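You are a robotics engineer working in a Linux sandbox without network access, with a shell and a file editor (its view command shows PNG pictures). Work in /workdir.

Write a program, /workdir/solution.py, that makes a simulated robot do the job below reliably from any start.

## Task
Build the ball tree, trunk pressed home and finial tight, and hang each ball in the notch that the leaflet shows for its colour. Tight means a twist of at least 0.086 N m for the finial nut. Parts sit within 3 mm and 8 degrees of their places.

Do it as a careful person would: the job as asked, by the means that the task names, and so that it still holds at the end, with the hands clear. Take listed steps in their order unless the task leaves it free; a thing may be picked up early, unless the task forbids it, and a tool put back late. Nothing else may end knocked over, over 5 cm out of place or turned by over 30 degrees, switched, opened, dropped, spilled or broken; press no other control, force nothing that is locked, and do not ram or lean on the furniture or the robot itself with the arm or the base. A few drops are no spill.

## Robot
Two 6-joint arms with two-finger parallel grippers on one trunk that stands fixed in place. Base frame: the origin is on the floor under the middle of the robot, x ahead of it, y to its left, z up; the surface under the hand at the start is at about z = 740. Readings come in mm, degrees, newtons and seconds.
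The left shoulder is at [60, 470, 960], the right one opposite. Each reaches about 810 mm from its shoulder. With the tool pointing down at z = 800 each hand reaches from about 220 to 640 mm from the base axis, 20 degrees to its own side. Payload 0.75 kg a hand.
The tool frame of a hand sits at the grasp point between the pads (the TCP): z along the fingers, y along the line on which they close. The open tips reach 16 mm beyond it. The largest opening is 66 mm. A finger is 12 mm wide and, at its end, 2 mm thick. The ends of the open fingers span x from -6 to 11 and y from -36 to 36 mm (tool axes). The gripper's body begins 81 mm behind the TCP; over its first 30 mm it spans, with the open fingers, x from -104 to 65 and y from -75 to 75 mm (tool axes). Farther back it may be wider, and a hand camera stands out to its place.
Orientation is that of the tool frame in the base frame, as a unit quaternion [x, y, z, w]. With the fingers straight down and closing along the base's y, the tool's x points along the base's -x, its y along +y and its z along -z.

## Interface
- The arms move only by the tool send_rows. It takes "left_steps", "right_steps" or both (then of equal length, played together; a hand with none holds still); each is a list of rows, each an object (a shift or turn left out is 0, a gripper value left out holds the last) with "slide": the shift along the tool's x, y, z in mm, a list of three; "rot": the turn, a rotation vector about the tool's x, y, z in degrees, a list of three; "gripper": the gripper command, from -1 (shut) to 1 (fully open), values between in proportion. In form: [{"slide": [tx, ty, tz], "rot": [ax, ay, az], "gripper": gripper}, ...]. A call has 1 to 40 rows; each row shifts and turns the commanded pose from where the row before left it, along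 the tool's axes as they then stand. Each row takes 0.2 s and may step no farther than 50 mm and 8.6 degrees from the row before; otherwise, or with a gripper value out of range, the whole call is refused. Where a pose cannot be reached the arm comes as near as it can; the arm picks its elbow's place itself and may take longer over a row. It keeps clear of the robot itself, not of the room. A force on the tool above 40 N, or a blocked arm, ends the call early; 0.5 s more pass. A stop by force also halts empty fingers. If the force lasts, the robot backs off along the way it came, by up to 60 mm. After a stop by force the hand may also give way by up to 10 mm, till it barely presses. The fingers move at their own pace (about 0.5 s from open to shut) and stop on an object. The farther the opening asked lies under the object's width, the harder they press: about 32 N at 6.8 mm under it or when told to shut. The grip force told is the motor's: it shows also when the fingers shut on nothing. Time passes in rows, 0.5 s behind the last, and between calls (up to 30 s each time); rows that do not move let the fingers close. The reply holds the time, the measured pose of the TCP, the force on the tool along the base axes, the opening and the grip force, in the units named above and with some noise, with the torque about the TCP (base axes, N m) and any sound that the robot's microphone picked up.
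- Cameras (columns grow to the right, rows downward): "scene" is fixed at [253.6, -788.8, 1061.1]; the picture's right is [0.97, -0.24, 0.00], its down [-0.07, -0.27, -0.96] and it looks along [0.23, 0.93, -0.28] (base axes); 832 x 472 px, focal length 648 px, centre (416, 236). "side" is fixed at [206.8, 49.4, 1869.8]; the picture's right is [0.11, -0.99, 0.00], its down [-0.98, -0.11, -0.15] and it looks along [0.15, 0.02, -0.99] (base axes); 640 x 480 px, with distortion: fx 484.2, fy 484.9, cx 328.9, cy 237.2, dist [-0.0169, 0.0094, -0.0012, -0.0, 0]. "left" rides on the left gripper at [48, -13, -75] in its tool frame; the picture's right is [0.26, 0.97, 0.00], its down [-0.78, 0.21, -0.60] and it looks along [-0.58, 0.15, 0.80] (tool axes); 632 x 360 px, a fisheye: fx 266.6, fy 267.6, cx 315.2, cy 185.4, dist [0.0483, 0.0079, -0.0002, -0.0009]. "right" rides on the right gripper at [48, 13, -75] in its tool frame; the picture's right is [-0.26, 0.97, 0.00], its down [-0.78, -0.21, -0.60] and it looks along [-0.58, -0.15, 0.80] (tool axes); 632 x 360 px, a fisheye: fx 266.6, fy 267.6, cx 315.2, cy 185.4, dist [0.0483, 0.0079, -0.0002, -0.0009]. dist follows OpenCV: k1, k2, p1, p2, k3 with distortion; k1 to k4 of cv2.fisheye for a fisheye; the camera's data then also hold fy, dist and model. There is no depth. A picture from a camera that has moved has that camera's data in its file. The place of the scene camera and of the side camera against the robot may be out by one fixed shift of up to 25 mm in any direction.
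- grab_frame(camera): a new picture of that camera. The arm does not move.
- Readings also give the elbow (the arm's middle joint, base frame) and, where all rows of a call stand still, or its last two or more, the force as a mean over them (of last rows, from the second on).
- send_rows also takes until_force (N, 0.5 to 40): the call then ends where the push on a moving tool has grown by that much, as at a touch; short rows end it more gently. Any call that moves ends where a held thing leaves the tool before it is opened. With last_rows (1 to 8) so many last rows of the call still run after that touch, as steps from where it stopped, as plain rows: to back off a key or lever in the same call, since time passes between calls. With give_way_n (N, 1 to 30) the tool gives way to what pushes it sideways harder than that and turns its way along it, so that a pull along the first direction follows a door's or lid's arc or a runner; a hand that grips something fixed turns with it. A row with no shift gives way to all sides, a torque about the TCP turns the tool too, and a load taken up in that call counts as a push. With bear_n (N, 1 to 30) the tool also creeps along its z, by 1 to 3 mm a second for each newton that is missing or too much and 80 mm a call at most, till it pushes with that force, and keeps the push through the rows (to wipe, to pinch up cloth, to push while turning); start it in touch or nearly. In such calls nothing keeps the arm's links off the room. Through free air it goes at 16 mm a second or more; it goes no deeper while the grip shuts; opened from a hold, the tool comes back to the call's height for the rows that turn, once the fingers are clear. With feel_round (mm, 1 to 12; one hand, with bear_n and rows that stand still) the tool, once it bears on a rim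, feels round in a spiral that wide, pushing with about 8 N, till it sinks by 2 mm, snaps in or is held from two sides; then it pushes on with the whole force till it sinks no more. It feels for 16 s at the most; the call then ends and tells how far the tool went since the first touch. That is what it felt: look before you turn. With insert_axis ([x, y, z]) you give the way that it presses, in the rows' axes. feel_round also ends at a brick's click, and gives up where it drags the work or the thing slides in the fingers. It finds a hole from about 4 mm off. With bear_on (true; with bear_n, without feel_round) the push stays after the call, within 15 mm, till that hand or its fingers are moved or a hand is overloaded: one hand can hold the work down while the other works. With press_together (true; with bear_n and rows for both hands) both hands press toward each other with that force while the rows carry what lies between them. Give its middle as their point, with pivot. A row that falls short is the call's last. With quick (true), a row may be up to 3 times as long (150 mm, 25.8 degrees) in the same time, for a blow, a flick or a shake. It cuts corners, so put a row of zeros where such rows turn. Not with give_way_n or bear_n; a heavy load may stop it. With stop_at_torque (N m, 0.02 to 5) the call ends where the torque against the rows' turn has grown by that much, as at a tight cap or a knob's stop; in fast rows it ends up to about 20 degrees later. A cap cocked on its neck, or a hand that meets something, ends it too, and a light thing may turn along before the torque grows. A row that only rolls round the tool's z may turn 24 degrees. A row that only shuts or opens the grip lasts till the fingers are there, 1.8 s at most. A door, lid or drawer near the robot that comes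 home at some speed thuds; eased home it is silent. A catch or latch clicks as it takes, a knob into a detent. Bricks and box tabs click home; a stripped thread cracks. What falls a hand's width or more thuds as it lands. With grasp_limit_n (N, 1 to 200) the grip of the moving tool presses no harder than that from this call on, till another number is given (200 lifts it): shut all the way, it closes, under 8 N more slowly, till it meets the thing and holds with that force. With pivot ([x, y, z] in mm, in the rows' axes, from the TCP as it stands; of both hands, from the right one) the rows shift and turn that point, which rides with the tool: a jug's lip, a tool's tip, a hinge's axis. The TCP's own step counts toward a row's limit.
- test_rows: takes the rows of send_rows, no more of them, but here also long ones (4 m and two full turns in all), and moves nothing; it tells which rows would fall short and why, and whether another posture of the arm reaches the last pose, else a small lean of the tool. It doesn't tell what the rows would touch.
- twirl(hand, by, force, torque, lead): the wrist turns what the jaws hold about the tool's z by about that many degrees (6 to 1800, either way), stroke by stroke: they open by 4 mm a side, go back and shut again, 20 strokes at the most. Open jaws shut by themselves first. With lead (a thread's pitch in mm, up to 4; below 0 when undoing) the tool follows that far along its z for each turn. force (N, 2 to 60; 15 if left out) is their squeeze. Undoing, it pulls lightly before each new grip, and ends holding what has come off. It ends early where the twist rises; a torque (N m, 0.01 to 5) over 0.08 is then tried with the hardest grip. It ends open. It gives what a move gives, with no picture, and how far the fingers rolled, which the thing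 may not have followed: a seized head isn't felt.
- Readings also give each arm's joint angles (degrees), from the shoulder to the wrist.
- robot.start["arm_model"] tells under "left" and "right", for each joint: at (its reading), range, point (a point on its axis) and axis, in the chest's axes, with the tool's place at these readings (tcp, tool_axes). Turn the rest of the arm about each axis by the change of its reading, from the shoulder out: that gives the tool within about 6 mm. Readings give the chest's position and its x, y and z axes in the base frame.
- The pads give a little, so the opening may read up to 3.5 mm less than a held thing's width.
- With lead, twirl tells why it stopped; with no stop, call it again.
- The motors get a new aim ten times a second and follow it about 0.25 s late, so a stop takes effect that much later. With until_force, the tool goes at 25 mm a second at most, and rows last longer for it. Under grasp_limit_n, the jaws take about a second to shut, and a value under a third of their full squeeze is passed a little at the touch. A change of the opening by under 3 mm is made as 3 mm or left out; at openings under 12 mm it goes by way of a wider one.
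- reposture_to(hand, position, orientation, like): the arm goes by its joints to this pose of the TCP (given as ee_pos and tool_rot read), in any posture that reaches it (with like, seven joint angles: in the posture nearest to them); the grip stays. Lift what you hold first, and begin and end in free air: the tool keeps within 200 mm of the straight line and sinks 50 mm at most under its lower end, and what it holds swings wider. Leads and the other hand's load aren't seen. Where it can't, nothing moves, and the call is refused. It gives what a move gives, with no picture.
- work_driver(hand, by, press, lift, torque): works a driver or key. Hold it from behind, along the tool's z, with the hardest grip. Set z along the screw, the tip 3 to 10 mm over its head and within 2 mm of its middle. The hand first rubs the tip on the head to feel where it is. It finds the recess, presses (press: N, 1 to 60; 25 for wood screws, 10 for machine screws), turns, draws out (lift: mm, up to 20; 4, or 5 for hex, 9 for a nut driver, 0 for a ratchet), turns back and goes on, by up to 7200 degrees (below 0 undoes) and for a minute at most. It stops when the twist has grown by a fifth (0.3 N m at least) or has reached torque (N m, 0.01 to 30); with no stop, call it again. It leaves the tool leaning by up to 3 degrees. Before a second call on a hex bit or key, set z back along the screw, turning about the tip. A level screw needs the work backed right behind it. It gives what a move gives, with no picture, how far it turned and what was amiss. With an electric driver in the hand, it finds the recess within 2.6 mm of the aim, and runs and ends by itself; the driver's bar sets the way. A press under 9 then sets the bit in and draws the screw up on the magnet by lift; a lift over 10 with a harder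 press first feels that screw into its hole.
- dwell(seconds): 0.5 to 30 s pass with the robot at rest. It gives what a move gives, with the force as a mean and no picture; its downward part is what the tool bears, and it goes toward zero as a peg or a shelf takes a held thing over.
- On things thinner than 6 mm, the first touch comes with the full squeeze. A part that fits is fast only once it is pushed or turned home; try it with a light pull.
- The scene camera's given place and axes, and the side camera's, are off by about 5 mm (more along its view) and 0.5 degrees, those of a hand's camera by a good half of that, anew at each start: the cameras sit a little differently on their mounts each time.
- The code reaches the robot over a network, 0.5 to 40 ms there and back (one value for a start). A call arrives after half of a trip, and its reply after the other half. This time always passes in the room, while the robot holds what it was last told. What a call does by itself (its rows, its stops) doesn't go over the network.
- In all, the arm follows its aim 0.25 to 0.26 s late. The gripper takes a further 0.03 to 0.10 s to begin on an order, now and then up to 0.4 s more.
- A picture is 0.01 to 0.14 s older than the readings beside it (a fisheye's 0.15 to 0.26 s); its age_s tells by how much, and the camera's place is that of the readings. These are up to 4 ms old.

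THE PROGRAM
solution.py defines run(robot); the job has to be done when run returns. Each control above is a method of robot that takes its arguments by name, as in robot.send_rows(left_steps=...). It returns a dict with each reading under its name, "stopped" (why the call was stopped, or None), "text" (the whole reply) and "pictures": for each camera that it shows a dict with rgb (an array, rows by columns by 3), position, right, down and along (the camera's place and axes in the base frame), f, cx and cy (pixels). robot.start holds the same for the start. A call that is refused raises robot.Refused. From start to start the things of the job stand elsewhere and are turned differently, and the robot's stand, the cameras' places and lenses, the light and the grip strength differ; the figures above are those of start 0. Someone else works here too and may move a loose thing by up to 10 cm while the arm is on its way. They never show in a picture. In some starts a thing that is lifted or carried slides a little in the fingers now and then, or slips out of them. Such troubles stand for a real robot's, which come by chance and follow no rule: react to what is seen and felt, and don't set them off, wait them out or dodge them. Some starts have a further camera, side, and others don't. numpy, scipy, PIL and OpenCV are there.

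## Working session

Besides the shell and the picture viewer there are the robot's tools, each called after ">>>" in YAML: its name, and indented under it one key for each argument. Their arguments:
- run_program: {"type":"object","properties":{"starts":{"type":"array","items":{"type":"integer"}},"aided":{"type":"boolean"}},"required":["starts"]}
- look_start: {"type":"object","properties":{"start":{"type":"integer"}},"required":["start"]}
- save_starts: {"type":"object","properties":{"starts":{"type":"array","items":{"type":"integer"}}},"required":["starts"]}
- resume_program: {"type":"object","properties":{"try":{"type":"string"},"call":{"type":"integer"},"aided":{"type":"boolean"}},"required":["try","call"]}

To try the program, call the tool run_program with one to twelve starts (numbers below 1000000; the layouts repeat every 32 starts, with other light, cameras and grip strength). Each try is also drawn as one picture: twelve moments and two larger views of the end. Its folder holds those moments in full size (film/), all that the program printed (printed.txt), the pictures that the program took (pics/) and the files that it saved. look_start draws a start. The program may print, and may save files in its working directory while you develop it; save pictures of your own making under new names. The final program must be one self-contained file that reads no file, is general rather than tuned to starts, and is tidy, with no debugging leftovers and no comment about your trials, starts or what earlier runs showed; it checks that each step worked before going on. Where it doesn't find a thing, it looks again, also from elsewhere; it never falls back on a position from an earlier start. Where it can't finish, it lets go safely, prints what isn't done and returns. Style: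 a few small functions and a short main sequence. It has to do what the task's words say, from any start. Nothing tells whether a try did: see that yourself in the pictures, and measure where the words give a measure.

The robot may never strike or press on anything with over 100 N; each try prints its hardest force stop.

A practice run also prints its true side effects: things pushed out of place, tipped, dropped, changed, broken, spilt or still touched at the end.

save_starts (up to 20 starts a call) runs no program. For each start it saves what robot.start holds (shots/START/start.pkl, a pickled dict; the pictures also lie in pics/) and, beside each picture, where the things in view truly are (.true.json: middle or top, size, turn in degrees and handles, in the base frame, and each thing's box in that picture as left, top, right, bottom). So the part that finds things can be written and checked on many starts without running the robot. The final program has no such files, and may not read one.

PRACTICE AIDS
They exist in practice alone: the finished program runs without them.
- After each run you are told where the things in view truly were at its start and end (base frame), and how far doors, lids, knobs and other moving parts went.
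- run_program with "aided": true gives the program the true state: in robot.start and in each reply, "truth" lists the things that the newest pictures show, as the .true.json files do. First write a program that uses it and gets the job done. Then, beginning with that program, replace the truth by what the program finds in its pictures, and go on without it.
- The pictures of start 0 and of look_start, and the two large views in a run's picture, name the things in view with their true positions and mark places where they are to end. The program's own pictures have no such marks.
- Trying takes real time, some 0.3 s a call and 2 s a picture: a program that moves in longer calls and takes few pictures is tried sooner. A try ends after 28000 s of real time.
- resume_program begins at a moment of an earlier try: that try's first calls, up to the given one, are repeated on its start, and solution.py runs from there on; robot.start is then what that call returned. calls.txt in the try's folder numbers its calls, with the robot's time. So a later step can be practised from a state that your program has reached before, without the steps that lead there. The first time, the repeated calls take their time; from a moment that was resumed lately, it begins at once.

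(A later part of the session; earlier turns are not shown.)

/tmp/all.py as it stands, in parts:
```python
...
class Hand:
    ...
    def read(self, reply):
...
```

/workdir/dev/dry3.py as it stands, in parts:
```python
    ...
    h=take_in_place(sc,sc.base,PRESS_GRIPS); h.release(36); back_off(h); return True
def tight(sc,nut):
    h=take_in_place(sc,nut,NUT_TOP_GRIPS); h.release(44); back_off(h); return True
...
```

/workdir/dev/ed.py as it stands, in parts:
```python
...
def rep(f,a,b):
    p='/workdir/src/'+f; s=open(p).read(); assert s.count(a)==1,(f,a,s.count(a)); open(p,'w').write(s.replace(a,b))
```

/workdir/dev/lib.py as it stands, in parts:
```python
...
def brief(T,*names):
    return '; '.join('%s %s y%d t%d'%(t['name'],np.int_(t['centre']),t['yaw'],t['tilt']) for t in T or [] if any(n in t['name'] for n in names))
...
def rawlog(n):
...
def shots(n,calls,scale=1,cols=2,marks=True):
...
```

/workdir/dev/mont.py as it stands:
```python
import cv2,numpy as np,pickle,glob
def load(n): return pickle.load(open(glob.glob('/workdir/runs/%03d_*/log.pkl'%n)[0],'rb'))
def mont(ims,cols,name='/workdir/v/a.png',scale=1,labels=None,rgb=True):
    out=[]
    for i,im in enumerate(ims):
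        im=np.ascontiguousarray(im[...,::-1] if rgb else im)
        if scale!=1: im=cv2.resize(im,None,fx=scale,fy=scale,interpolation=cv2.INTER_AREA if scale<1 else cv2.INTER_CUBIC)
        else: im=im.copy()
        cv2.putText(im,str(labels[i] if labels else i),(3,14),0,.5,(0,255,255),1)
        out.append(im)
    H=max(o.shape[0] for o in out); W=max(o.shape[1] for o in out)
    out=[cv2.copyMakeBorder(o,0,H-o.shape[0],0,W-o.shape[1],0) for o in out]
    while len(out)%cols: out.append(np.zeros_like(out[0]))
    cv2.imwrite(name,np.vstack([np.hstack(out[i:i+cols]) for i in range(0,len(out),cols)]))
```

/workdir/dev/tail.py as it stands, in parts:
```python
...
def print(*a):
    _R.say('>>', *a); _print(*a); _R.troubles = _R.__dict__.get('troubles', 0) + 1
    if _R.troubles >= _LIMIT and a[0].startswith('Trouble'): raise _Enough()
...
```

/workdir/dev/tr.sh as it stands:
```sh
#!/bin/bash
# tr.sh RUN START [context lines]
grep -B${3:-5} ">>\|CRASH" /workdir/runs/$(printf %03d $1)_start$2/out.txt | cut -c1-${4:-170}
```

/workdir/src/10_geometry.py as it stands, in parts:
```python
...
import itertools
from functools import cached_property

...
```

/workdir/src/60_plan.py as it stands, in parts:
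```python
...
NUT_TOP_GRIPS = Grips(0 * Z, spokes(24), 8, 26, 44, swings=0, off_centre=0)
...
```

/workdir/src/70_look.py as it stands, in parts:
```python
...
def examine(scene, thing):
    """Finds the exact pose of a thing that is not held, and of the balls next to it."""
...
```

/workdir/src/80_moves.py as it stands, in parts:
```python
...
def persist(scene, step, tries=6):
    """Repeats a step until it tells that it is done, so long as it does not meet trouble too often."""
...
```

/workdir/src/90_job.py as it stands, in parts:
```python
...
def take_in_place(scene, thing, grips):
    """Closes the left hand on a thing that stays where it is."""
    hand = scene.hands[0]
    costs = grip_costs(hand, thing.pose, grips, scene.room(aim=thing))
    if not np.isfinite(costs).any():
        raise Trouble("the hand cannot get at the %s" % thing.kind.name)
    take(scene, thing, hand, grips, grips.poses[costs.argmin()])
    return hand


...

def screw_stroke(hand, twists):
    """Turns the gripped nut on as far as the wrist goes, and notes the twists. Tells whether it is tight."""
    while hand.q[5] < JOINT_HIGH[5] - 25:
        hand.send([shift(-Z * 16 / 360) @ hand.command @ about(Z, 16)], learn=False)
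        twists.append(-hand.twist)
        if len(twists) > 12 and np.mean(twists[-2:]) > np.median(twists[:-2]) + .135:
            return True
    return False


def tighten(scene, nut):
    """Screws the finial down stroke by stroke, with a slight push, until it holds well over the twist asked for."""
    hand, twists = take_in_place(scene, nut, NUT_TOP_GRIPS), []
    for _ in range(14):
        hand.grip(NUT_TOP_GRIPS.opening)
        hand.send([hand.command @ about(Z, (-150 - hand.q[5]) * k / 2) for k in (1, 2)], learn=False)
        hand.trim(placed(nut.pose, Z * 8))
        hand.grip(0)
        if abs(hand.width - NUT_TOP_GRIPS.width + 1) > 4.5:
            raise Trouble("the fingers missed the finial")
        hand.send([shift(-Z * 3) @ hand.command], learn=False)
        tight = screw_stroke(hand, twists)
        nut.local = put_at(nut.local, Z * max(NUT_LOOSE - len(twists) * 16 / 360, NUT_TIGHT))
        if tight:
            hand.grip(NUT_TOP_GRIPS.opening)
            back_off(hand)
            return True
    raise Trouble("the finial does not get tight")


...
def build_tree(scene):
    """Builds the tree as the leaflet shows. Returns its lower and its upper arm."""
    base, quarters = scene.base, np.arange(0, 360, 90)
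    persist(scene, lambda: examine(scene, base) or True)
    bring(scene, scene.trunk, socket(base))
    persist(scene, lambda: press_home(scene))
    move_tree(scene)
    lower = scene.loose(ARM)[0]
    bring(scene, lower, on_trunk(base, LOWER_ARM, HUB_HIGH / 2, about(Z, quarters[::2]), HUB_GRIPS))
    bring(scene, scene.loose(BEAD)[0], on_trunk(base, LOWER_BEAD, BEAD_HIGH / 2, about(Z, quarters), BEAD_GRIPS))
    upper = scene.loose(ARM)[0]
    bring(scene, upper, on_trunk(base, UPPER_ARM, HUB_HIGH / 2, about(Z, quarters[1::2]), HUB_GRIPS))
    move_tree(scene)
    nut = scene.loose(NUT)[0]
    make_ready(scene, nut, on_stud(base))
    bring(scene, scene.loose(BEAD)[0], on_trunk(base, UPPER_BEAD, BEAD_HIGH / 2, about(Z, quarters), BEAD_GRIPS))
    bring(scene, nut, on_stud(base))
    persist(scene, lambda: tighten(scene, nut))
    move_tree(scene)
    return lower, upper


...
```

>>> run_program:
  starts: [54,59,60,61,62,63,33,34]
  aided: true

```text
start 54: the program ran to its end; ended at 2727 s after 1826 calls; force stops 0; side effects: none; picture: runs/039_start54/film.png
truly, at the start (base frame, mm): tree base middle [404.0, 278.0, 754.0], turned 7.0 degrees; notched arm middle [468.0, 441.0, 747.0], turned 7.0 degrees; green bead middle [239.0, 581.0, 756.0], turned -35.0 degrees; red ball middle [270.0, -44.0, 790.0], turned 136.0 degrees; red ball middle [408.0, -148.0, 782.0], turned 24.0 degrees; cream ball middle [549.0, 80.0, 782.0], turned 80.0 degrees; cream ball middle [323.0, -177.0, 782.0], turned -167.0 degrees; notched arm middle [374.0, 512.0, 747.0], turned 0.0 degrees; green bead middle [518.0, 641.0, 756.0], turned 37.0 degrees; blue ball middle [566.0, 151.0, 782.0], turned -107.0 degrees; blue ball middle [281.0, 102.0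, 782.0], turned 115.0 degrees; yellow ball middle [498.0, -148.0, 782.0], turned -122.0 degrees; yellow ball middle [387.0, 131.0, 782.0], turned 30.0 degrees; tree trunk middle [423.0, 588.0, 856.0], turned -90.0 degrees; finial nut middle [244.0, 376.0, 753.0], turned -32.0 degrees; ball board middle [370.0, -10.0, 750.0], turned -90.0 degrees
truly, at the end (base frame, mm): tree base middle [511.0, 439.0, 754.0], turned -44.0 degrees; notched arm middle [511.0, 439.0, 871.0], turned 47.0 degrees; green bead middle [511.0, 439.0, 894.0], turned 47.0 degrees; red ball middle [465.0, 386.0, 833.0], turned 54.0 degrees; red ball middle [560.0, 489.0, 833.0], turned 41.0 degrees; cream ball middle [594.0, 527.0, 833.0], turned 47.0 degrees; cream ball middle [429.0, 347.0, 833.0], turned -133.0 degrees; notched arm middle [511.0, 439.0, 917.0], turned -43.0 degrees; green bead middle [511.0, 439.0, 940.0], turned 47.0 degrees; blue ball middle [460.0, 488.0, 879.0], turned -44.0 degrees; blue ball middle [563.0, 391.0, 879.0], turned -42.0 degrees; yellow ball middle [599.0, 356.0, 879.0], turned 137.0 degrees; yellow ball middle [422.0, 522.0, 879.0], turned 136.0 degrees; tree trunk middle [511.0, 439.0, 858.0], turned 138.0 degrees; finial nut middle [511.0, 439.0, 973.0], turned 37.0 degrees; trunk block middle [421.0, 588.0, 753.0], turned -90.0 degrees
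Trouble: the hands cannot get at the finial.
Trouble: the bead is not where it was.
The tree is built and all balls hang.

start 59: the program ran to its end; ended at 2421 s after 1585 calls; force stops 0; side effects: none; picture: runs/039_start59/film.png
truly, at the start (base frame, mm): tree base middle [532.0, 188.0, 754.0], turned 11.0 degrees; notched arm middle [359.0, 349.0, 747.0], turned 172.0 degrees; green bead middle [329.0, 553.0, 756.0], turned 158.0 degrees; red ball middle [343.0, 220.0, 782.0], turned 70.0 degrees; red ball middle [285.0, -169.0, 782.0], turned 18.0 degrees; cream ball middle [266.0, 46.0, 782.0], turned 121.0 degrees; cream ball middle [541.0, 17.0, 782.0], turned 2.0 degrees; notched arm middle [431.0, 435.0, 747.0], turned 5.0 degrees; green bead middle [253.0, 516.0, 756.0], turned 82.0 degrees; blue ball middle [480.0, -208.0, 782.0], turned 157.0 degrees; blue ball middle [391.0, -145.0, 782.0], turned -99.0 degrees; yellow ball middle [587.0, -106.0, 757.0], turned 168.0 degrees; yellow ball middle [295.0, 133.0, 782.0], turned 7.0 degrees; tree trunk middle [494.0, 541.0, 856.0], turned -71.0 degrees; finial nut middle [304.0, 620.0, 753.0], turned 135.0 degrees; ball board middle [370.0, -60.0, 750.0], turned -90.0 degrees
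truly, at the end (base frame, mm): tree base middle [510.0, 378.0, 754.0], turned 45.0 degrees; notched arm middle [510.0, 378.0, 871.0], turned -136.0 degrees; green bead middle [510.0, 378.0, 940.0], turned 133.0 degrees; red ball middle [460.0, 329.0, 833.0], turned 45.0 degrees; red ball middle [561.0, 425.0, 833.0], turned 42.0 degrees; cream ball middle [423.0, 294.0, 833.0], turned 42.0 degrees; cream ball middle [598.0, 462.0, 833.0], turned 43.0 degrees; notched arm middle [510.0, 378.0, 917.0], turned -49.0 degrees; green bead middle [510.0, 378.0, 894.0], turned 43.0 degrees; blue ball middle [558.0, 326.0, 879.0], turned -49.0 degrees; blue ball middle [464.0, 432.0, 879.0], turned -49.0 degrees; yellow ball middle [588.0, 286.0, 879.0], turned 130.0 degrees; yellow ball middle [432.0, 470.0, 879.0], turned 131.0 degrees; tree trunk middle [510.0, 378.0, 858.0], turned -46.0 degrees; finial nut middle [510.0, 378.0, 973.0], turned 58.0 degrees; trunk block middle [493.0, 541.0, 753.0], turned -71.0 degrees
The tree is built and all balls hang.

start 60: the program ran to its end; ended at 2207 s after 1426 calls; force stops 0; side effects: none; picture: runs/039_start60/film.png
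truly, at the start (base frame, mm): tree base middle [346.0, 209.0, 754.0], turned 4.0 degrees; notched arm middle [444.0, 346.0, 747.0], turned -5.0 degrees; green bead middle [376.0, 480.0, 756.0], turned -171.0 degrees; red ball middle [264.0, 75.0, 782.0], turned 177.0 degrees; red ball middle [414.0, 74.0, 782.0], turned -18.0 degrees; cream ball middle [342.0, 24.0, 782.0], turned 105.0 degrees; cream ball middle [435.0, -1.0, 782.0], turned -125.0 degrees; notched arm middle [383.0, 415.0, 747.0], turned 0.0 degrees; green bead middle [253.0, 498.0, 756.0], turned 89.0 degrees; blue ball middle [461.0, -242.0, 782.0], turned 0.0 degrees; blue ball middle [566.0, -146.0, 782.0], turned 65.0 degrees; yellow ball middle [627.0, 188.0, 782.0], turned -87.0 degrees; yellow ball middle [528.0, 82.0, 782.0], turned -22.0 degrees; tree trunk middle [525.0, 493.0, 856.0], turned -89.0 degrees; finial nut middle [450.0, 615.0, 753.0], turned 11.0 degrees; ball board middle [370.0, -110.0, 750.0], turned -90.0 degrees
truly, at the end (base frame, mm): tree base middle [439.0, 308.0, 754.0], turned 34.0 degrees; notched arm middle [439.0, 308.0, 871.0], turned 33.0 degrees; green bead middle [439.0, 308.0, 894.0], turned 122.0 degrees; red ball middle [497.0, 346.0, 833.0], turned -148.0 degrees; red ball middle [381.0, 271.0, 833.0], turned 35.0 degrees; cream ball middle [540.0, 374.0, 833.0], turned -148.0 degrees; cream ball middle [336.0, 244.0, 833.0], turned 33.0 degrees; notched arm middle [439.0, 309.0, 917.0], turned -59.0 degrees; green bead middle [439.0, 308.0, 940.0], turned 31.0 degrees; blue ball middle [475.0, 248.0, 879.0], turned 122.0 degrees; blue ball middle [403.0, 368.0, 879.0], turned 122.0 degrees; yellow ball middle [376.0, 414.0, 879.0], turned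 -59.0 degrees; yellow ball middle [502.0, 205.0, 879.0], turned -58.0 degrees; tree trunk middle [439.0, 308.0, 858.0], turned -147.0 degrees; finial nut middle [439.0, 308.0, 973.0], turned 66.0 degrees; trunk block middle [524.0, 493.0, 753.0], turned -89.0 degrees
The tree is built and all balls hang.

start 61: the program ran to its end; ended at 2680 s after 1719 calls; force stops 0; side effects: none; picture: runs/039_start61/film.png
truly, at the start (base frame, mm): tree base middle [477.0, 232.0, 754.0], turned -9.0 degrees; notched arm middle [481.0, 376.0, 747.0], turned -8.0 degrees; green bead middle [515.0, 567.0, 756.0], turned 173.0 degrees; red ball middle [531.0, 69.0, 782.0], turned 93.0 degrees; red ball middle [627.0, -129.0, 782.0], turned -46.0 degrees; cream ball middle [365.0, -245.0, 782.0], turned 130.0 degrees; cream ball middle [529.0, -192.0, 782.0], turned -136.0 degrees; notched arm middle [475.0, 469.0, 747.0], turned 6.0 degrees; green bead middle [350.0, 610.0, 756.0], turned 72.0 degrees; blue ball middle [327.0, 169.0, 782.0], turned 146.0 degrees; blue ball middle [440.0, -209.0, 782.0], turned -56.0 degrees; yellow ball middle [623.0, 72.0, 782.0], turned -131.0 degrees; yellow ball middle [387.0, 85.0, 782.0], turned 7.0 degrees; tree trunk middle [619.0, 578.0, 856.0], turned -63.0 degrees; finial nut middle [421.0, 557.0, 753.0], turned -57.0 degrees; ball board middle [420.0, -60.0, 750.0], turned -90.0 degrees
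truly, at the end (base frame, mm): tree base middle [437.0, 375.0, 754.0], turned -43.0 degrees; notched arm middle [437.0, 375.0, 871.0], turned 44.0 degrees; green bead middle [436.0, 375.0, 894.0], turned 134.0 degrees; red ball middle [486.0, 422.0, 833.0], turned 42.0 degrees; red ball middle [387.0, 325.0, 833.0], turned 40.0 degrees; cream ball middle [349.0, 289.0, 833.0], turned -137.0 degrees; cream ball middle [524.0, 459.0, 833.0], turned -136.0 degrees; notched arm middle [436.0, 375.0, 917.0], turned -45.0 degrees; green bead middle [436.0, 375.0, 940.0], turned 44.0 degrees; blue ball middle [386.0, 423.0, 879.0], turned 134.0 degrees; blue ball middle [486.0, 327.0, 879.0], turned 135.0 degrees; yellow ball middle [350.0, 462.0, 879.0], turned -45.0 degrees; yellow ball middle [522.0, 288.0, 879.0], turned -46.0 degrees; tree trunk middle [437.0, 375.0, 858.0], turned -135.0 degrees; finial nut middle [437.0, 375.0, 973.0], turned 19.0 degrees
The tree is built and all balls hang.

start 62: the program ran to its end; ended at 1342 s after 911 calls; force stops 0; side effects: none; picture: runs/039_start62/film.png
truly, at the start (base frame, mm): tree base middle [498.0, 283.0, 754.0], turned -78.0 degrees; notched arm middle [453.0, 401.0, 747.0], turned -1.0 degrees; green bead middle [456.0, 703.0, 756.0], turned -161.0 degrees; red ball middle [461.0, 114.0, 782.0], turned 28.0 degrees; red ball middle [626.0, -78.0, 782.0], turned -22.0 degrees; cream ball middle [592.0, -206.0, 782.0], turned 153.0 degrees; cream ball middle [391.0, -155.0, 782.0], turned 151.0 degrees; notched arm middle [425.0, 455.0, 747.0], turned 0.0 degrees; green bead middle [419.0, 557.0, 756.0], turned -4.0 degrees; blue ball middle [302.0, 160.0, 782.0], turned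 -50.0 degrees; blue ball middle [487.0, -184.0, 782.0], turned -84.0 degrees; yellow ball middle [566.0, 80.0, 782.0], turned -173.0 degrees; yellow ball middle [309.0, 52.0, 782.0], turned 51.0 degrees; tree trunk middle [555.0, 544.0, 856.0], turned -116.0 degrees; finial nut middle [331.0, 263.0, 753.0], turned -80.0 degrees; ball board middle [420.0, -60.0, 750.0], turned -90.0 degrees
truly, at the end (base frame, mm): tree base middle [422.0, 501.0, 754.0], turned -48.0 degrees; notched arm middle [422.0, 501.0, 871.0], turned 40.0 degrees; green bead middle [422.0, 501.0, 940.0], turned 129.0 degrees; red ball middle [461.0, 114.0, 782.0], turned 28.0 degrees; red ball middle [626.0, -78.0, 782.0], turned -22.0 degrees; cream ball middle [592.0, -206.0, 782.0], turned 153.0 degrees; cream ball middle [391.0, -155.0, 782.0], turned 151.0 degrees; notched arm middle [422.0, 501.0, 917.0], turned -50.0 degrees; green bead middle [422.0, 501.0, 894.0], turned -50.0 degrees; blue ball middle [302.0, 160.0, 782.0], turned -50.0 degrees; blue ball middle [487.0, -184.0, 782.0], turned -84.0 degrees; yellow ball middle [318.0, -24.0, 791.0], turned 166.0 degrees; yellow ball middle [309.0, 52.0, 782.0], turned 51.0 degrees; tree trunk middle [422.0, 501.0, 858.0], turned -139.0 degrees; finial nut middle [422.0, 501.0, 973.0], turned -127.0 degrees; trunk block middle [554.0, 544.0, 753.0], turned -116.0 degrees
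Trouble: the left hand was stopped.
Trouble: the finial is not where it was.
Trouble: the finial is not where it was.
Trouble: the finial is not where it was.
Trouble: the finial is not where it was.
Trouble: the finial is not where it was.
Not done: the finial is not where it was. Not on the tree: red ball, blue ball, cream ball, yellow ball, red ball, blue ball, cream ball, yellow ball.

start 63: the program ran to its end; ended at 2384 s after 1549 calls; force stops 0; side effects: none; picture: runs/039_start63/film.png
truly, at the start (base frame, mm): tree base middle [351.0, 200.0, 754.0], turned 90.0 degrees; notched arm middle [532.0, 312.0, 747.0], turned -3.0 degrees; green bead middle [326.0, 567.0, 756.0], turned -109.0 degrees; red ball middle [487.0, 236.0, 782.0], turned -151.0 degrees; red ball middle [560.0, 158.0, 782.0], turned -28.0 degrees; cream ball middle [607.0, -191.0, 782.0], turned -20.0 degrees; cream ball middle [411.0, -287.0, 782.0], turned 156.0 degrees; notched arm middle [403.0, 403.0, 747.0], turned 2.0 degrees; green bead middle [480.0, 677.0, 756.0], turned 63.0 degrees; blue ball middle [488.0, -1.0, 782.0], turned 75.0 degrees; blue ball middle [619.0, -77.0, 782.0], turned 76.0 degrees; yellow ball middle [468.0, 117.0, 782.0], turned 87.0 degrees; yellow ball middle [323.0, 42.0, 782.0], turned -149.0 degrees; tree trunk middle [575.0, 496.0, 856.0], turned -96.0 degrees; finial nut middle [287.0, 322.0, 753.0], turned 61.0 degrees; ball board middle [420.0, -110.0, 750.0], turned -90.0 degrees
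truly, at the end (base frame, mm): tree base middle [438.0, 499.0, 754.0], turned -116.0 degrees; notched arm middle [438.0, 499.0, 871.0], turned 64.0 degrees; green bead middle [438.0, 499.0, 894.0], turned -116.0 degrees; red ball middle [410.0, 437.0, 833.0], turned -115.0 degrees; red ball middle [468.0, 562.0, 833.0], turned -116.0 degrees; cream ball middle [385.0, 389.0, 833.0], turned 63.0 degrees; cream ball middle [492.0, 608.0, 833.0], turned 63.0 degrees; notched arm middle [438.0, 499.0, 917.0], turned -26.0 degrees; green bead middle [438.0, 499.0, 940.0], turned 64.0 degrees; blue ball middle [377.0, 531.0, 879.0], turned 153.0 degrees; blue ball middle [500.0, 469.0, 879.0], turned 155.0 degrees; yellow ball middle [329.0, 553.0, 879.0], turned 154.0 degrees; yellow ball middle [547.0, 446.0, 879.0], turned 154.0 degrees; tree trunk middle [438.0, 499.0, 858.0], turned -25.0 degrees; finial nut middle [438.0, 499.0, 973.0], turned 103.0 degrees; trunk block middle [573.0, 496.0, 753.0], turned -96.0 degrees
The tree is built and all balls hang.

start 33: the program ran to its end; ended at 3060 s after 1915 calls; force stops 0; side effects: none; picture: runs/039_start33/film.png
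truly, at the start (base frame, mm): tree base middle [543.0, 203.0, 754.0], turned -151.0 degrees; notched arm middle [586.0, 363.0, 747.0], turned 7.0 degrees; green bead middle [693.0, 468.0, 756.0], turned 36.0 degrees; red ball middle [454.0, -176.0, 782.0], turned -27.0 degrees; red ball middle [615.0, -146.0, 782.0], turned -141.0 degrees; cream ball middle [566.0, 69.0, 782.0], turned -8.0 degrees; cream ball middle [381.0, 175.0, 782.0], turned -77.0 degrees; notched arm middle [400.0, 492.0, 747.0], turned 179.0 degrees; green bead middle [346.0, 370.0, 756.0], turned -121.0 degrees; blue ball middle [296.0, -21.0, 791.0], turned 2.0 degrees; blue ball middle [601.0, -14.0, 782.0], turned -62.0 degrees; yellow ball middle [365.0, -287.0, 756.0], turned -91.0 degrees; yellow ball middle [344.0, -183.0, 762.0], turned 89.0 degrees; tree trunk middle [419.0, 583.0, 856.0], turned -66.0 degrees; finial nut middle [295.0, 285.0, 753.0], turned -21.0 degrees; ball board middle [399.0, -54.0, 750.0], turned -88.0 degrees
truly, at the end (base frame, mm): tree base middle [545.0, 499.0, 754.0], turned -119.0 degrees; notched arm middle [545.0, 499.0, 871.0], turned 59.0 degrees; green bead middle [545.0, 498.0, 940.0], turned 58.0 degrees; red ball middle [583.0, 557.0, 833.0], turned -122.0 degrees; red ball middle [509.0, 441.0, 833.0], turned -122.0 degrees; cream ball middle [607.0, 602.0, 833.0], turned 59.0 degrees; cream ball middle [483.0, 395.0, 833.0], turned -121.0 degrees; notched arm middle [545.0, 499.0, 917.0], turned 148.0 degrees; green bead middle [545.0, 499.0, 894.0], turned -122.0 degrees; blue ball middle [603.0, 460.0, 879.0], turned 147.0 degrees; blue ball middle [487.0, 535.0, 879.0], turned 149.0 degrees; yellow ball middle [647.0, 434.0,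 879.0], turned 147.0 degrees; yellow ball middle [442.0, 564.0, 879.0], turned -32.0 degrees; tree trunk middle [545.0, 499.0, 858.0], turned -31.0 degrees; finial nut middle [545.0, 499.0, 973.0], turned -96.0 degrees; trunk block middle [418.0, 583.0, 753.0], turned -66.0 degrees
Trouble: the arm is not where it was.
Trouble: the arm is not where it was.
The tree is built and all balls hang.

start 34: the program ran to its end; ended at 2659 s after 1638 calls; force stops 0; side effects: none; picture: runs/039_start34/film.png
truly, at the start (base frame, mm): tree base middle [431.0, 263.0, 754.0], turned -10.0 degrees; notched arm middle [520.0, 436.0, 747.0], turned 7.0 degrees; green bead middle [250.0, 588.0, 756.0], turned -156.0 degrees; red ball middle [282.0, 164.0, 782.0], turned -109.0 degrees; red ball middle [464.0, -162.0, 782.0], turned -14.0 degrees; cream ball middle [252.0, -175.0, 782.0], turned -15.0 degrees; cream ball middle [384.0, -163.0, 782.0], turned -167.0 degrees; notched arm middle [466.0, 499.0, 747.0], turned 2.0 degrees; green bead middle [285.0, 657.0, 756.0], turned 91.0 degrees; blue ball middle [505.0, 120.0, 756.0], turned -90.0 degrees; blue ball middle [570.0, 153.0, 782.0], turned -47.0 degrees; yellow ball middle [586.0, 321.0, 782.0], turned -27.0 degrees; yellow ball middle [562.0, 35.0, 782.0], turned 90.0 degrees; tree trunk middle [431.0, 608.0, 856.0], turned -116.0 degrees; finial nut middle [226.0, 248.0, 753.0], turned -95.0 degrees; ball board middle [371.0, -14.0, 750.0], turned -90.0 degrees
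truly, at the end (base frame, mm): tree base middle [400.0, 371.0, 754.0], turned -45.0 degrees; notched arm middle [400.0, 371.0, 871.0], turned 45.0 degrees; green bead middle [400.0, 371.0, 894.0], turned 135.0 degrees; red ball middle [352.0, 321.0, 833.0], turned -133.0 degrees; red ball middle [449.0, 419.0, 833.0], turned 43.0 degrees; cream ball middle [313.0, 285.0, 833.0], turned -135.0 degrees; cream ball middle [486.0, 456.0, 833.0], turned -136.0 degrees; notched arm middle [400.0, 371.0, 917.0], turned -46.0 degrees; green bead middle [400.0, 371.0, 940.0], turned 44.0 degrees; blue ball middle [449.0, 322.0, 879.0], turned 133.0 degrees; blue ball middle [352.0, 422.0, 879.0], turned -46.0 degrees; yellow ball middle [484.0, 285.0, 879.0], turned -46.0 degrees; yellow ball middle [316.0, 458.0, 879.0], turned 134.0 degrees; tree trunk middle [400.0, 371.0, 858.0], turned 135.0 degrees; finial nut middle [400.0, 371.0, 973.0], turned -101.0 degrees; trunk block middle [430.0, 607.0, 753.0], turned -116.0 degrees
The tree is built and all balls hang.
```

```bash
cd /workdir; rm -rf runs/039*/pics; grep -A200 "^.* TIGHTEN" runs/039_start62/out.txt | cut -c1-210 | head -50; dev/tr.sh 39 54 5 | head -14; dev/tr.sh 39 33 4 | head -12; python dev/hung.py 039
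```

```text
[684 1032s] TIGHTEN finial cpu178
[687 1044s]    sight finial 0.62/0.9 0.69/0.8 [-0.3  0.4  0.3] 0.3deg 
[693 1051s]    creep [-0.4  0.2  0.6] n5 [0.6 0.5 1.7] 
[719 1081s]    twists 19 12 5 10 8 11 11 9 10 7 12 11 10 9 13 9 9 6 6 10 [-1.5 -1.   2.8]
[744 1112s]    twists 38 9 8 7 2 5 5 8 9 8 7 6 5 9 12 8 7 7 5 10 [-0.5  0.6  0.6]
[771 1145s]    twists 57 10 9 8 7 8 6 5 4 7 9 3 10 5 9 12 8 3 12 4 [-0.3  0.   0.4]
[796 1176s]    twists 76 7 9 10 7 11 7 7 10 7 8 6 11 7 11 9 4 10 9 3 [-2.8  1.3  1.5]
[821 1207s]    twists 95 11 5 5 12 14 10 11 5 9 7 9 4 10 7 12 13 7 6 10 [ 1.5  0.4 -0.2]
[848 1240s]    twists 114 10 5 9 8 10 6 6 6 11 8 12 9 10 12 11 7 10 5 11 [4.1 0.2 0.4]
[872 1270s]    twists 133 7 7 8 12 10 8 7 8 6 7 7 8 14 6 8 6 5 8 9 [-5.3  0.8  0.4]
[887 1293s] STOP stopped in row 2 (left hand): the held thing left the tool; the commanded pose is now the measured one [-1.9, 0.2, 1.1] [-0.1, 0.7, -0.2]
[887 1293s] >> Trouble: the left hand was stopped.
[889 1296s] TIGHTEN finial cpu180
[892 1302s]    sight finial 0.06/0.9 0.04/0.9 0.16/1.0 0.06/1.0 0.05/0.8 [ 0.6  0.1 -1.6] 0.2deg FAILED
[892 1302s] >> Trouble: the finial is not where it was.
[893 1304s] TIGHTEN finial cpu181
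[896 1313s]    sight finial 0.12/0.9 0.09/0.8 0.06/1.0 0.08/0.8 0.05/1.0 [0. 0. 0.] 0.0deg FAILED
[896 1313s] >> Trouble: the finial is not where it was.
[897 1315s] TIGHTEN finial cpu181
[900 1322s]    sight finial 0.05/0.9 0.08/0.8 0.22/1.0 0.01/0.8 0.02/1.0 [0. 0. 0.] 0.0deg FAILED
[900 1322s] >> Trouble: the finial is not where it was.
[901 1323s] TIGHTEN finial cpu182
[904 1330s]    sight finial 0.08/0.8 0.05/0.8 0.24/1.0 0.09/0.8 0.04/0.8 [0. 0. 0.] 0.0deg FAILED
[904 1330s] >> Trouble: the finial is not where it was.
[905 1331s] TIGHTEN finial cpu182
[908 1336s]    sight finial 0.08/0.7 0.08/0.8 0.20/1.0 0.03/0.8 0.07/0.6 [0. 0. 0.] 0.0deg FAILED
[908 1336s] >> Trouble: the finial is not where it was.
[908 1336s] >> Not done: the finial is not where it was. Not on the tree: red ball, blue ball, cream ball, yellow ball, red ball, blue ball, cream ball, yellow ball.
[908 1336s] STAND_DOWN  cpu182
[911 1341s] END cpu182
[702 1007s]    creep [-2.3  0.3  2.5] n8 [ -9.7   0.8 -11.6] STUCK
[712 1024s]    locate base 0.51 [507.9 445.8 767.1] x32 z(39>0)
[712 1024s]    sight base 0.57/0.8 0.76/0.8 [-0. -0. -0.] 0.0deg 
[712 1024s]    found base [-1.9  0.7 -0.5] 0.9deg true+4-6+0 y-37 t0
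[712 1024s]   examined base true+4-6+0 y-37 t0
[712 1024s] >> Trouble: the hands cannot get at the finial.
--
[764 1108s] BRING bead cpu169
[771 1126s]    locate bead 0.97 [511.1 648.1 755.9] x37 z(-75>0)
[771 1126s]   examined bead true+7-7+0 y37 t0
[771 1126s]  PICK bead left BEAD_GRIPS cost6 lean0>1 to base [510.7 446.  939.5] x-125 z(7>1)
[774 1134s]    sight bead 0.00/1.0 0.00/1.0 [0. 0. 0.] 0.0deg FAILED
[774 1134s] >> Trouble: the bead is not where it was.
--
[318 554s]    locate arm 0.90 [580.1 368.7 746.6] x8 z(-53>1)
[318 554s]   examined arm true+6-6+0 y7 t0
[318 554s]  PICK arm left HUB_GRIPS cost12 lean1>0 to base [495.4 221.6 871. ] x-160 z(6>0)
[321 559s]    sight arm 0.00/0.8 0.00/0.8 [0. 0. 0.] 0.0deg FAILED
[321 559s] >> Trouble: the arm is not where it was.
[328 573s]    locate arm 0.00 [580.  369.2 746.6] x9 z(2>0)
[328 573s] >> Trouble: the arm is not where it was.
--
[1913 3049s]    found base [ 0.1  0.8 -0.2] 0.2deg true+6-5+1 y-119 t0
[1913 3049s]    entry 0.60 [-0.3 -0.2  0.8]
[1913 3049s]    share 0.52
[1913 3049s]   examined cream ball true+5-4+1 y-121 t1
33 -2,+1,+0 y-1(+0) t3(1) | -2,+0,+0 y+1(+1) t0(0) | -2,-0,+0 y+0(-1) t1(1) | -1,+1,+0 y-1(-1) t2(1) | -1,-3,+0 y-1(-3) t5(5) | -0,+2,+0 y-1(-1) t4(3) | -1,-0,+0 y+0(+2) t1(1) | -0,-1,+0 y+0(+0) t3(2)
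34 -1,-1,+0 y-2(-3) t1(0) | -1,+1,+0 y-1(+0) t3(3) | -1,-1,+0 y-1(-1) t2(1) | -1,+0,+0 y+0(+0) t2(1) | -1,-1,+0 y+2(+3) t5(5) | +0,+1,+0 y+0(+2) t4(4) | +0,+1,+0 y+0(-2) t0(1) | -2,+1,+0 y+0(-2) t1(0)
54 +0,-3,+0 y+7(+6) t5(2) | +1,+1,+0 y-1(-1) t2(1) | -1,-1,+0 y+0(+1) t1(0) | -0,+0,+0 y-1(-1) t0(1) | -0,-2,+0 y-6(+0) t5(5) | +1,+0,+0 y+1(+0) t2(1) | +1,-3,+0 y+0(+1) t6(5) | -1,-1,+0 y+0(-2) t2(2)
59 -1,+2,+0 y-2(+0) t2(2) | +1,+1,+0 y+0(-3) t1(1) | -0,+1,+0 y-1(+0) t1(0) | -1,-1,+0 y-1(-3) t4(2) | +0,+1,+0 y+1(+3) t1(1) | +1,+2,+0 y+0(+0) t5(3) | -1,-0,+0 y-2(+0) t2(2) | -1,+1,+0 y+0(+0) t2(2)
60 -1,+0,+0 y-1(-2) t0(1) | -1,-0,+0 y+1(+0) t2(1) | -1,+2,+0 y+0(-2) t4(3) | -0,+0,+0 y+1(+2) t0(0) | -1,+1,+0 y+2(+5) t0(0) | +1,-1,+0 y+1(+0) t3(1) | -1,+0,+0 y-1(-1) t0(0) | +0,+0,+0 y+0(-2) t4(3)
61 -2,-0,+0 y-2(-4) t2(3) | -1,+1,+0 y+0(+1) t4(4) | -1,-0,+0 y+0(-1) t3(2) | +0,-1,+0 y-1(-2) t0(1) | +1,-1,+0 y-4(+0) t4(4) | -1,-1,+0 y-1(-2) t4(4) | +1,-1,+0 y-1(-1) t0(2) | +0,+1,+0 y+0(+2) t0(0)
62 
63 -0,+1,+0 y+0(-3) t0(0) | -1,+2,+0 y-1(+0) t5(4) | +0,-1,+0 y-1(+0) t0(1) | -0,+1,+0 y+0(+0) t1(1) | -2,-2,+0 y+1(+3) t5(1) | -1,+0,+0 y+1(+1) t0(0) | -0,-1,+0 y-1(-2) t3(2) | -1,+0,+0 y+0(+0) t1(0)
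```

```bash
cd /workdir; python - <<'E'
import sys; sys.path.insert(0,'/workdir/dev')
from lib import *
L=rawlog((39,62)); i=0
for n,k,r in L[1:]:
    if n=='note': continue
    i+=1
    if 866<=i<=892 and n=='send_rows':
        print(i,len(k['left_steps']),np.round(np.sum([x['rot'] for x in k['left_steps']],0)),k['left_steps'][0].get('gripper',''),np.array(r['left_ee_pos']),'q6',r['left_joint angles'][-1],np.round(r['left_contact_force']),r['left_torque'],r['left_grip_width'],r['left_grasp_force'],r.get('heard') or '')
    if i in (687,892): print(brief(r['truth'],'base','finial','notched'))
    if i==887: print(r['text'][:400])
shots(39,[(62,687),(62,892)])
E
for r in 037 038 039; do for d in runs/${r}_*; do grep twists $d/out.txt | tail -1 | cut -c1-110; done; done
```

```text
tree base [416 489 754] y-34 t0; notched arm [416 488 871] y54 t0; notched arm [415 488 917] y-35 t0; finial nut [416 489 979] y-85 t0
866 2 [-0. -0. 16.]  [416.4 490.5 978.3] q6 -57.3 [-4.  1.  1.] [-0.14, 0.16, 0.15] 25.7 28.8 
867 2 [-0.  0. 16.]  [416.5 490.6 978.6] q6 -73.4 [-4.  2.  2.] [-0.01, -0.11, 0.06] 25.7 29.2 
868 2 [-0.  0. 16.]  [416.8 490.8 978.4] q6 -89.0 [-3.  1.  5.] [-0.08, 0.33, 0.09] 25.7 29.2 
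869 2 [ 0.  0. 16.]  [416.7 490.8 978.4] q6 -105.3 [-4.  1.  1.] [0.04, -0.12, 0.06] 25.7 29.4 
870 2 [ 0.  0. 16.]  [416.7 490.7 978.3] q6 -121.3 [-3.  2.  1.] [0.05, 0.14, 0.06] 25.7 29.1 
871 2 [ 0. -0. 16.]  [416.8 490.7 978.3] q6 -137.4 [-4.  1.  0.] [0.01, -0.11, 0.08] 25.7 28.5 
872 2 [-0.  0. 16.]  [416.9 490.6 978.3] q6 -153.4 [-5.  1.  0.] [-0.05, -0.1, 0.09] 25.7 30.1 
873 3 [-0. -0.  0.] 0.33333333333333326 [419.3 489.  977.8] q6 -153.6 [0. 1. 1.] [0.0, 0.05, 0.04] 43.7 0.0 
874 38 [   0.   -0. -303.]  [417.4 488.4 976.8] q6 149.5 [-1.  0. -1.] [-0.04, -0.04, -0.06] 43.7 0.1 
875 3 [-0.  0.  0.]  [414.9 488.3 977.9] q6 149.6 [ 4. -1. -1.] [-0.01, -0.08, 0.05] 43.7 0.0 
876 2 [-0.  0. -0.]  [416.1 489.  978.7] q6 149.6 [-6. -1. -2.] [-0.05, 0.07, 0.04] 43.7 0.0 
877 3 [ 0.  0. -0.] -1.0 [417.4 490.3 978.8] q6 149.6 [-5. -1. -1.] [-0.08, -0.13, -0.01] 26.0 28.8 
878 1 [ 0.  0. -0.]  [417.7 490.4 978.8] q6 149.6 [-3.  1.  2.] [-0.09, 0.17, -0.01] 26.0 28.8 
879 2 [-0.  0. 16.]  [417.8 490.2 978.7] q6 134.0 [-3. -0.  3.] [-0.07, 0.1, 0.08] 26.0 28.9 
880 2 [-0.  0. 16.]  [417.7 490.1 978.6] q6 118.1 [-3. -0.  7.] [-0.05, 0.13, 0.12] 26.0 28.7 
881 2 [-0.  0. 16.]  [417.7 490.  978.6] q6 102.1 [-5. -1.  5.] [-0.02, 0.07, 0.22] 26.0 28.6 
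882 2 [ 0.  0. 16.]  [417.7 491.3 978.5] q6 86.3 [-2. -1.  4.] [0.02, 0.16, 0.19] 26.0 29.4 
883 2 [ 0.  0. 16.]  [417.6 491.2 978.4] q6 70.1 [-3. -0.  3.] [-0.01, 0.02, 0.25] 25.6 28.2 
884 2 [ 0. -0. 16.]  [416.7 490.4 978.7] q6 54.1 [-6. -2.  6.] [0.0, -0.01, 0.18] 24.6 25.3 
885 2 [-0.  0. 16.]  [417.7 494.8 978.4] q6 37.5 [-3.  1. -0.] [0.03, -0.05, 0.09] 24.0 23.1 
886 2 [-0. -0. 16.]  [416.2 494.6 979. ] q6 21.3 [-5.  1.  7.] [0.13, 0.09, 0.13] 21.1 27.5 
887 2 [ 0.  0. 16.]  [415.9 493.3 979.6] q6 6.4 [-2.  0.  1.] [-0.06, -0.11, -0.05] 0.0 22.2 
time: 1293.8
left_ee_pos: [415.9, 493.3, 979.6]
left_tool_rot: [-0.081, 0.997, 0.01, -0.007]
left_contact_force: [-1.9, 0.2, 1.1]
left_torque: [-0.06, -0.11, -0.05]
left_grip_width: 0.0
left_grasp_force: 22.2
left_joint angles: [-3.1, 2.0, 0.0, 103.2, -1.1, 75.7, 6.4]
left_elbow: [130.1, 473.9, 1258.1]
right_ee_pos: [311.3, -515.8, 1090.9]
right_tool_rot: [0.084, 0.996, 0.0, 0.001]
right_contact_f
888 3 [ 0. -0. -0.] 0.33333333333333326 [415.9 490.5 980.2] q6 6.4 [-2. -1. -0.] [-0.05, 0.07, -0.02] 43.8 0.1 
889 6 [ 1. -2.  0.]  [ 415.4  490.2 1031.8] q6 6.5 [-0.  0. -3.] [0.01, -0.04, -0.03] 43.8 0.1 
890 20 [  -1.    2. -116.] 1.0 [ 416.9  489.5 1026.2] q6 122.2 [-1. -0.  1.] [0.05, -0.04, -0.05] 65.8 0.0 
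tree base [422 501 754] y-48 t0; notched arm [422 501 871] y40 t0; notched arm [422 501 917] y-50 t0; finial nut [422 501 973] y-127 t0
[970 1452s]    twists 138 7 7 11 18 26 [-1.5  1.6  2.1] true-3-3-1 y152 t0
[894 1309s]    twists 139 7 9 10 18 23 31 [-8.5  0.2  2.9] true-3+7-1 y-108 t0
[1066 1641s]    twists 138 8 11 15 20 27 [-3.1 -0.6  0.2] true-0-0-1 y77 t0
[1100 1687s]    twists 137 8 9 20 27 [7.5 0.1 2.4] true-9+5-1 y-157 t0
[1057 1591s]    twists 139 11 11 14 24 16 31 [-5.1  0.2  0.7] true+1+3-1 y-96 t0
[904 1349s]    twists 138 7 13 14 21 31 [ 0.2 -1.9  3.6] true-7+9-1 y64 t0
[867 1279s]    twists 138 5 10 12 22 26 [ 0.9 -0.6  0.1] true-12-3+0 y107 t0
[881 1305s]    twists 138 6 10 12 20 28 [ 4.4 -0.1  0.2] true+3+5-3 y-155 t0
[872 1311s]    twists 137 5 9 17 27 [ 2.4 -0.4  2.7]
[904 1386s]    twists 138 6 10 17 20 35 [0.7 1.2 4.9]
[886 1387s]    twists 137 11 13 19 36 [-5.2 -0.9  2.2]
[809 1214s]    twists 137 11 15 20 25 [-5.8 -1.   1.4]
[932 1384s]    twists 138 11 10 14 18 31 [2.8 0.5 0.3]
[848 1261s]    twists 140 16 17 12 25 16 26 31 [ 4.6 -2.9 -0.1]
[936 1397s]    twists 137 10 11 17 27 [-0.5  0.7  0.5]
[1104 1698s]    twists 138 11 12 15 20 27 [ 4.9 -1.7  0.6]
[952 1478s]    twists 137 11 14 18 27 [-4.4 -1.7  3.3]
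[1091 1556s]    twists 138 11 15 16 21 30 [ 3.6 -1.7  2. ]
[915 1331s]    twists 137 9 14 19 28 [ 2.3 -0.2  1.5]
[842 1276s]    twists 138 10 12 14 24 24 [ 1.3 -1.2  3.4]
[910 1376s]    twists 137 6 11 17 27 [-2.6 -0.4  3.3]
[872 1270s]    twists 133 7 7 8 12 10 8 7 8 6 7 7 8 14 6 8 6 5 8 9 [-5.3  0.8  0.4]
[873 1313s]    twists 138 8 10 15 20 31 [-0.6  1.   2.3]
```

View /workdir/v/a.png

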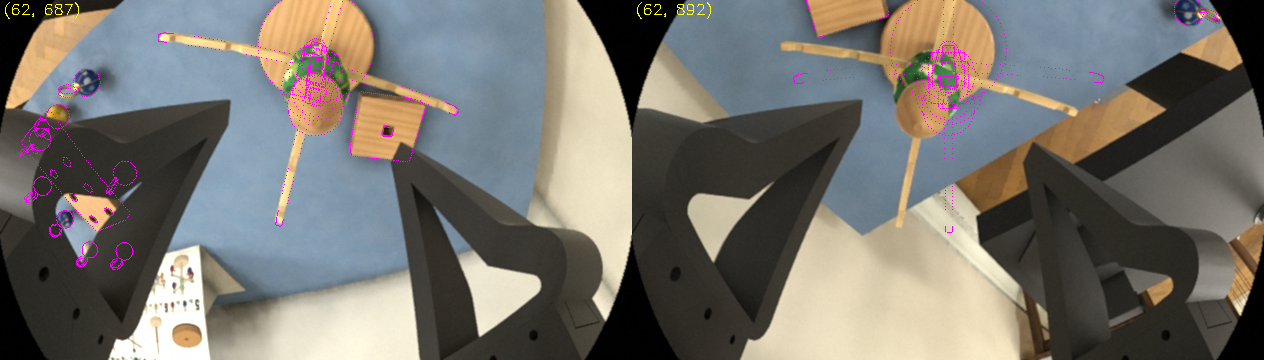

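```bash
cd /workdir; python - <<'E'
import sys; sys.path.insert(0,'dev')
from ed import *
rep('90_job.py','''    """Closes the left hand on a thing that stays where it is."""
    hand = scene.hands[0]
''','''    """Closes the left hand on a part of the tree, which stays where it is."""
    hand = scene.hands[0]
    examine(scene, scene.base)
''')
rep('90_job.py','''def screw_stroke(hand, twists):''','''def is_tight(twists):
    """Whether the last twists are well over the friction by more than the twist asked for, in spite of their noise."""
    return len(twists) > 12 and any(np.mean(twists[-count:]) > np.median(twists) + rise
                                    for count, rise in ((2, .135), (3, .12), (4, .105)))


def screw_stroke(hand, twists):''')
rep('90_job.py','''        if len(twists) > 12 and np.mean(twists[-2:]) > np.median(twists[:-2]) + .135:
''','''        if is_tight(twists):
''')
rep('90_job.py','''def tighten(scene, nut):
    """Screws the finial down stroke by stroke, with a slight push, until it holds well over the twist asked for."""
    hand, twists = take_in_place(scene, nut, NUT_TOP_GRIPS), []
''','''def tighten(scene, nut, twists):
    """Screws the finial down stroke by stroke, with a slight push, until it is tight."""
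    hand = take_in_place(scene, nut, NUT_TOP_GRIPS)
''')
rep('90_job.py','''    persist(scene, lambda: tighten(scene, nut))''','''    persist(scene, partial(tighten, scene, nut, []))''')
rep('90_job.py','"""Whether the last twists are well over the friction by more than the twist asked for, in spite of their noise."""','"""Whether the last twists exceed the friction by more than is asked for, with a margin for their noise."""')
rep('10_geometry.py','import cached_property','import cached_property, partial')
s=open('dev/dry3.py').read().replace('def tight(sc,nut):','def tight(sc,nut,tw):'); open('dev/dry3.py','w').write(s)
E
dev/mk.sh; python -c "
import cv2; im=cv2.imread('runs/039_start60/film.png'); print(im.shape); h=im.shape[0]; cv2.imwrite('v/a.png',im[int(h*.6):])"; cat start0/pics/000_side.json | head -c 600; ls start0 start0/pics
```

```text
2282 solution.py
(1000, 1280, 3)
{"position": [206.8, 49.4, 1869.8], "right": [0.1109, -0.9938, 0.0], "down": [-0.9818, -0.1095, -0.155], "along": [0.154, 0.0172, -0.9879], "f": 484.2, "cx": 328.9, "cy": 237.2, "fy": 484.9, "dist": [-0.0169, 0.0094, -0.0012, -0.0, 0], "model": "radial", "age_s": 0.121}start0:
pics

start0/pics:
000_left.json
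000_left.png
000_right.json
000_right.png
000_scene.json
000_scene.png
000_side.json
000_side.png
```

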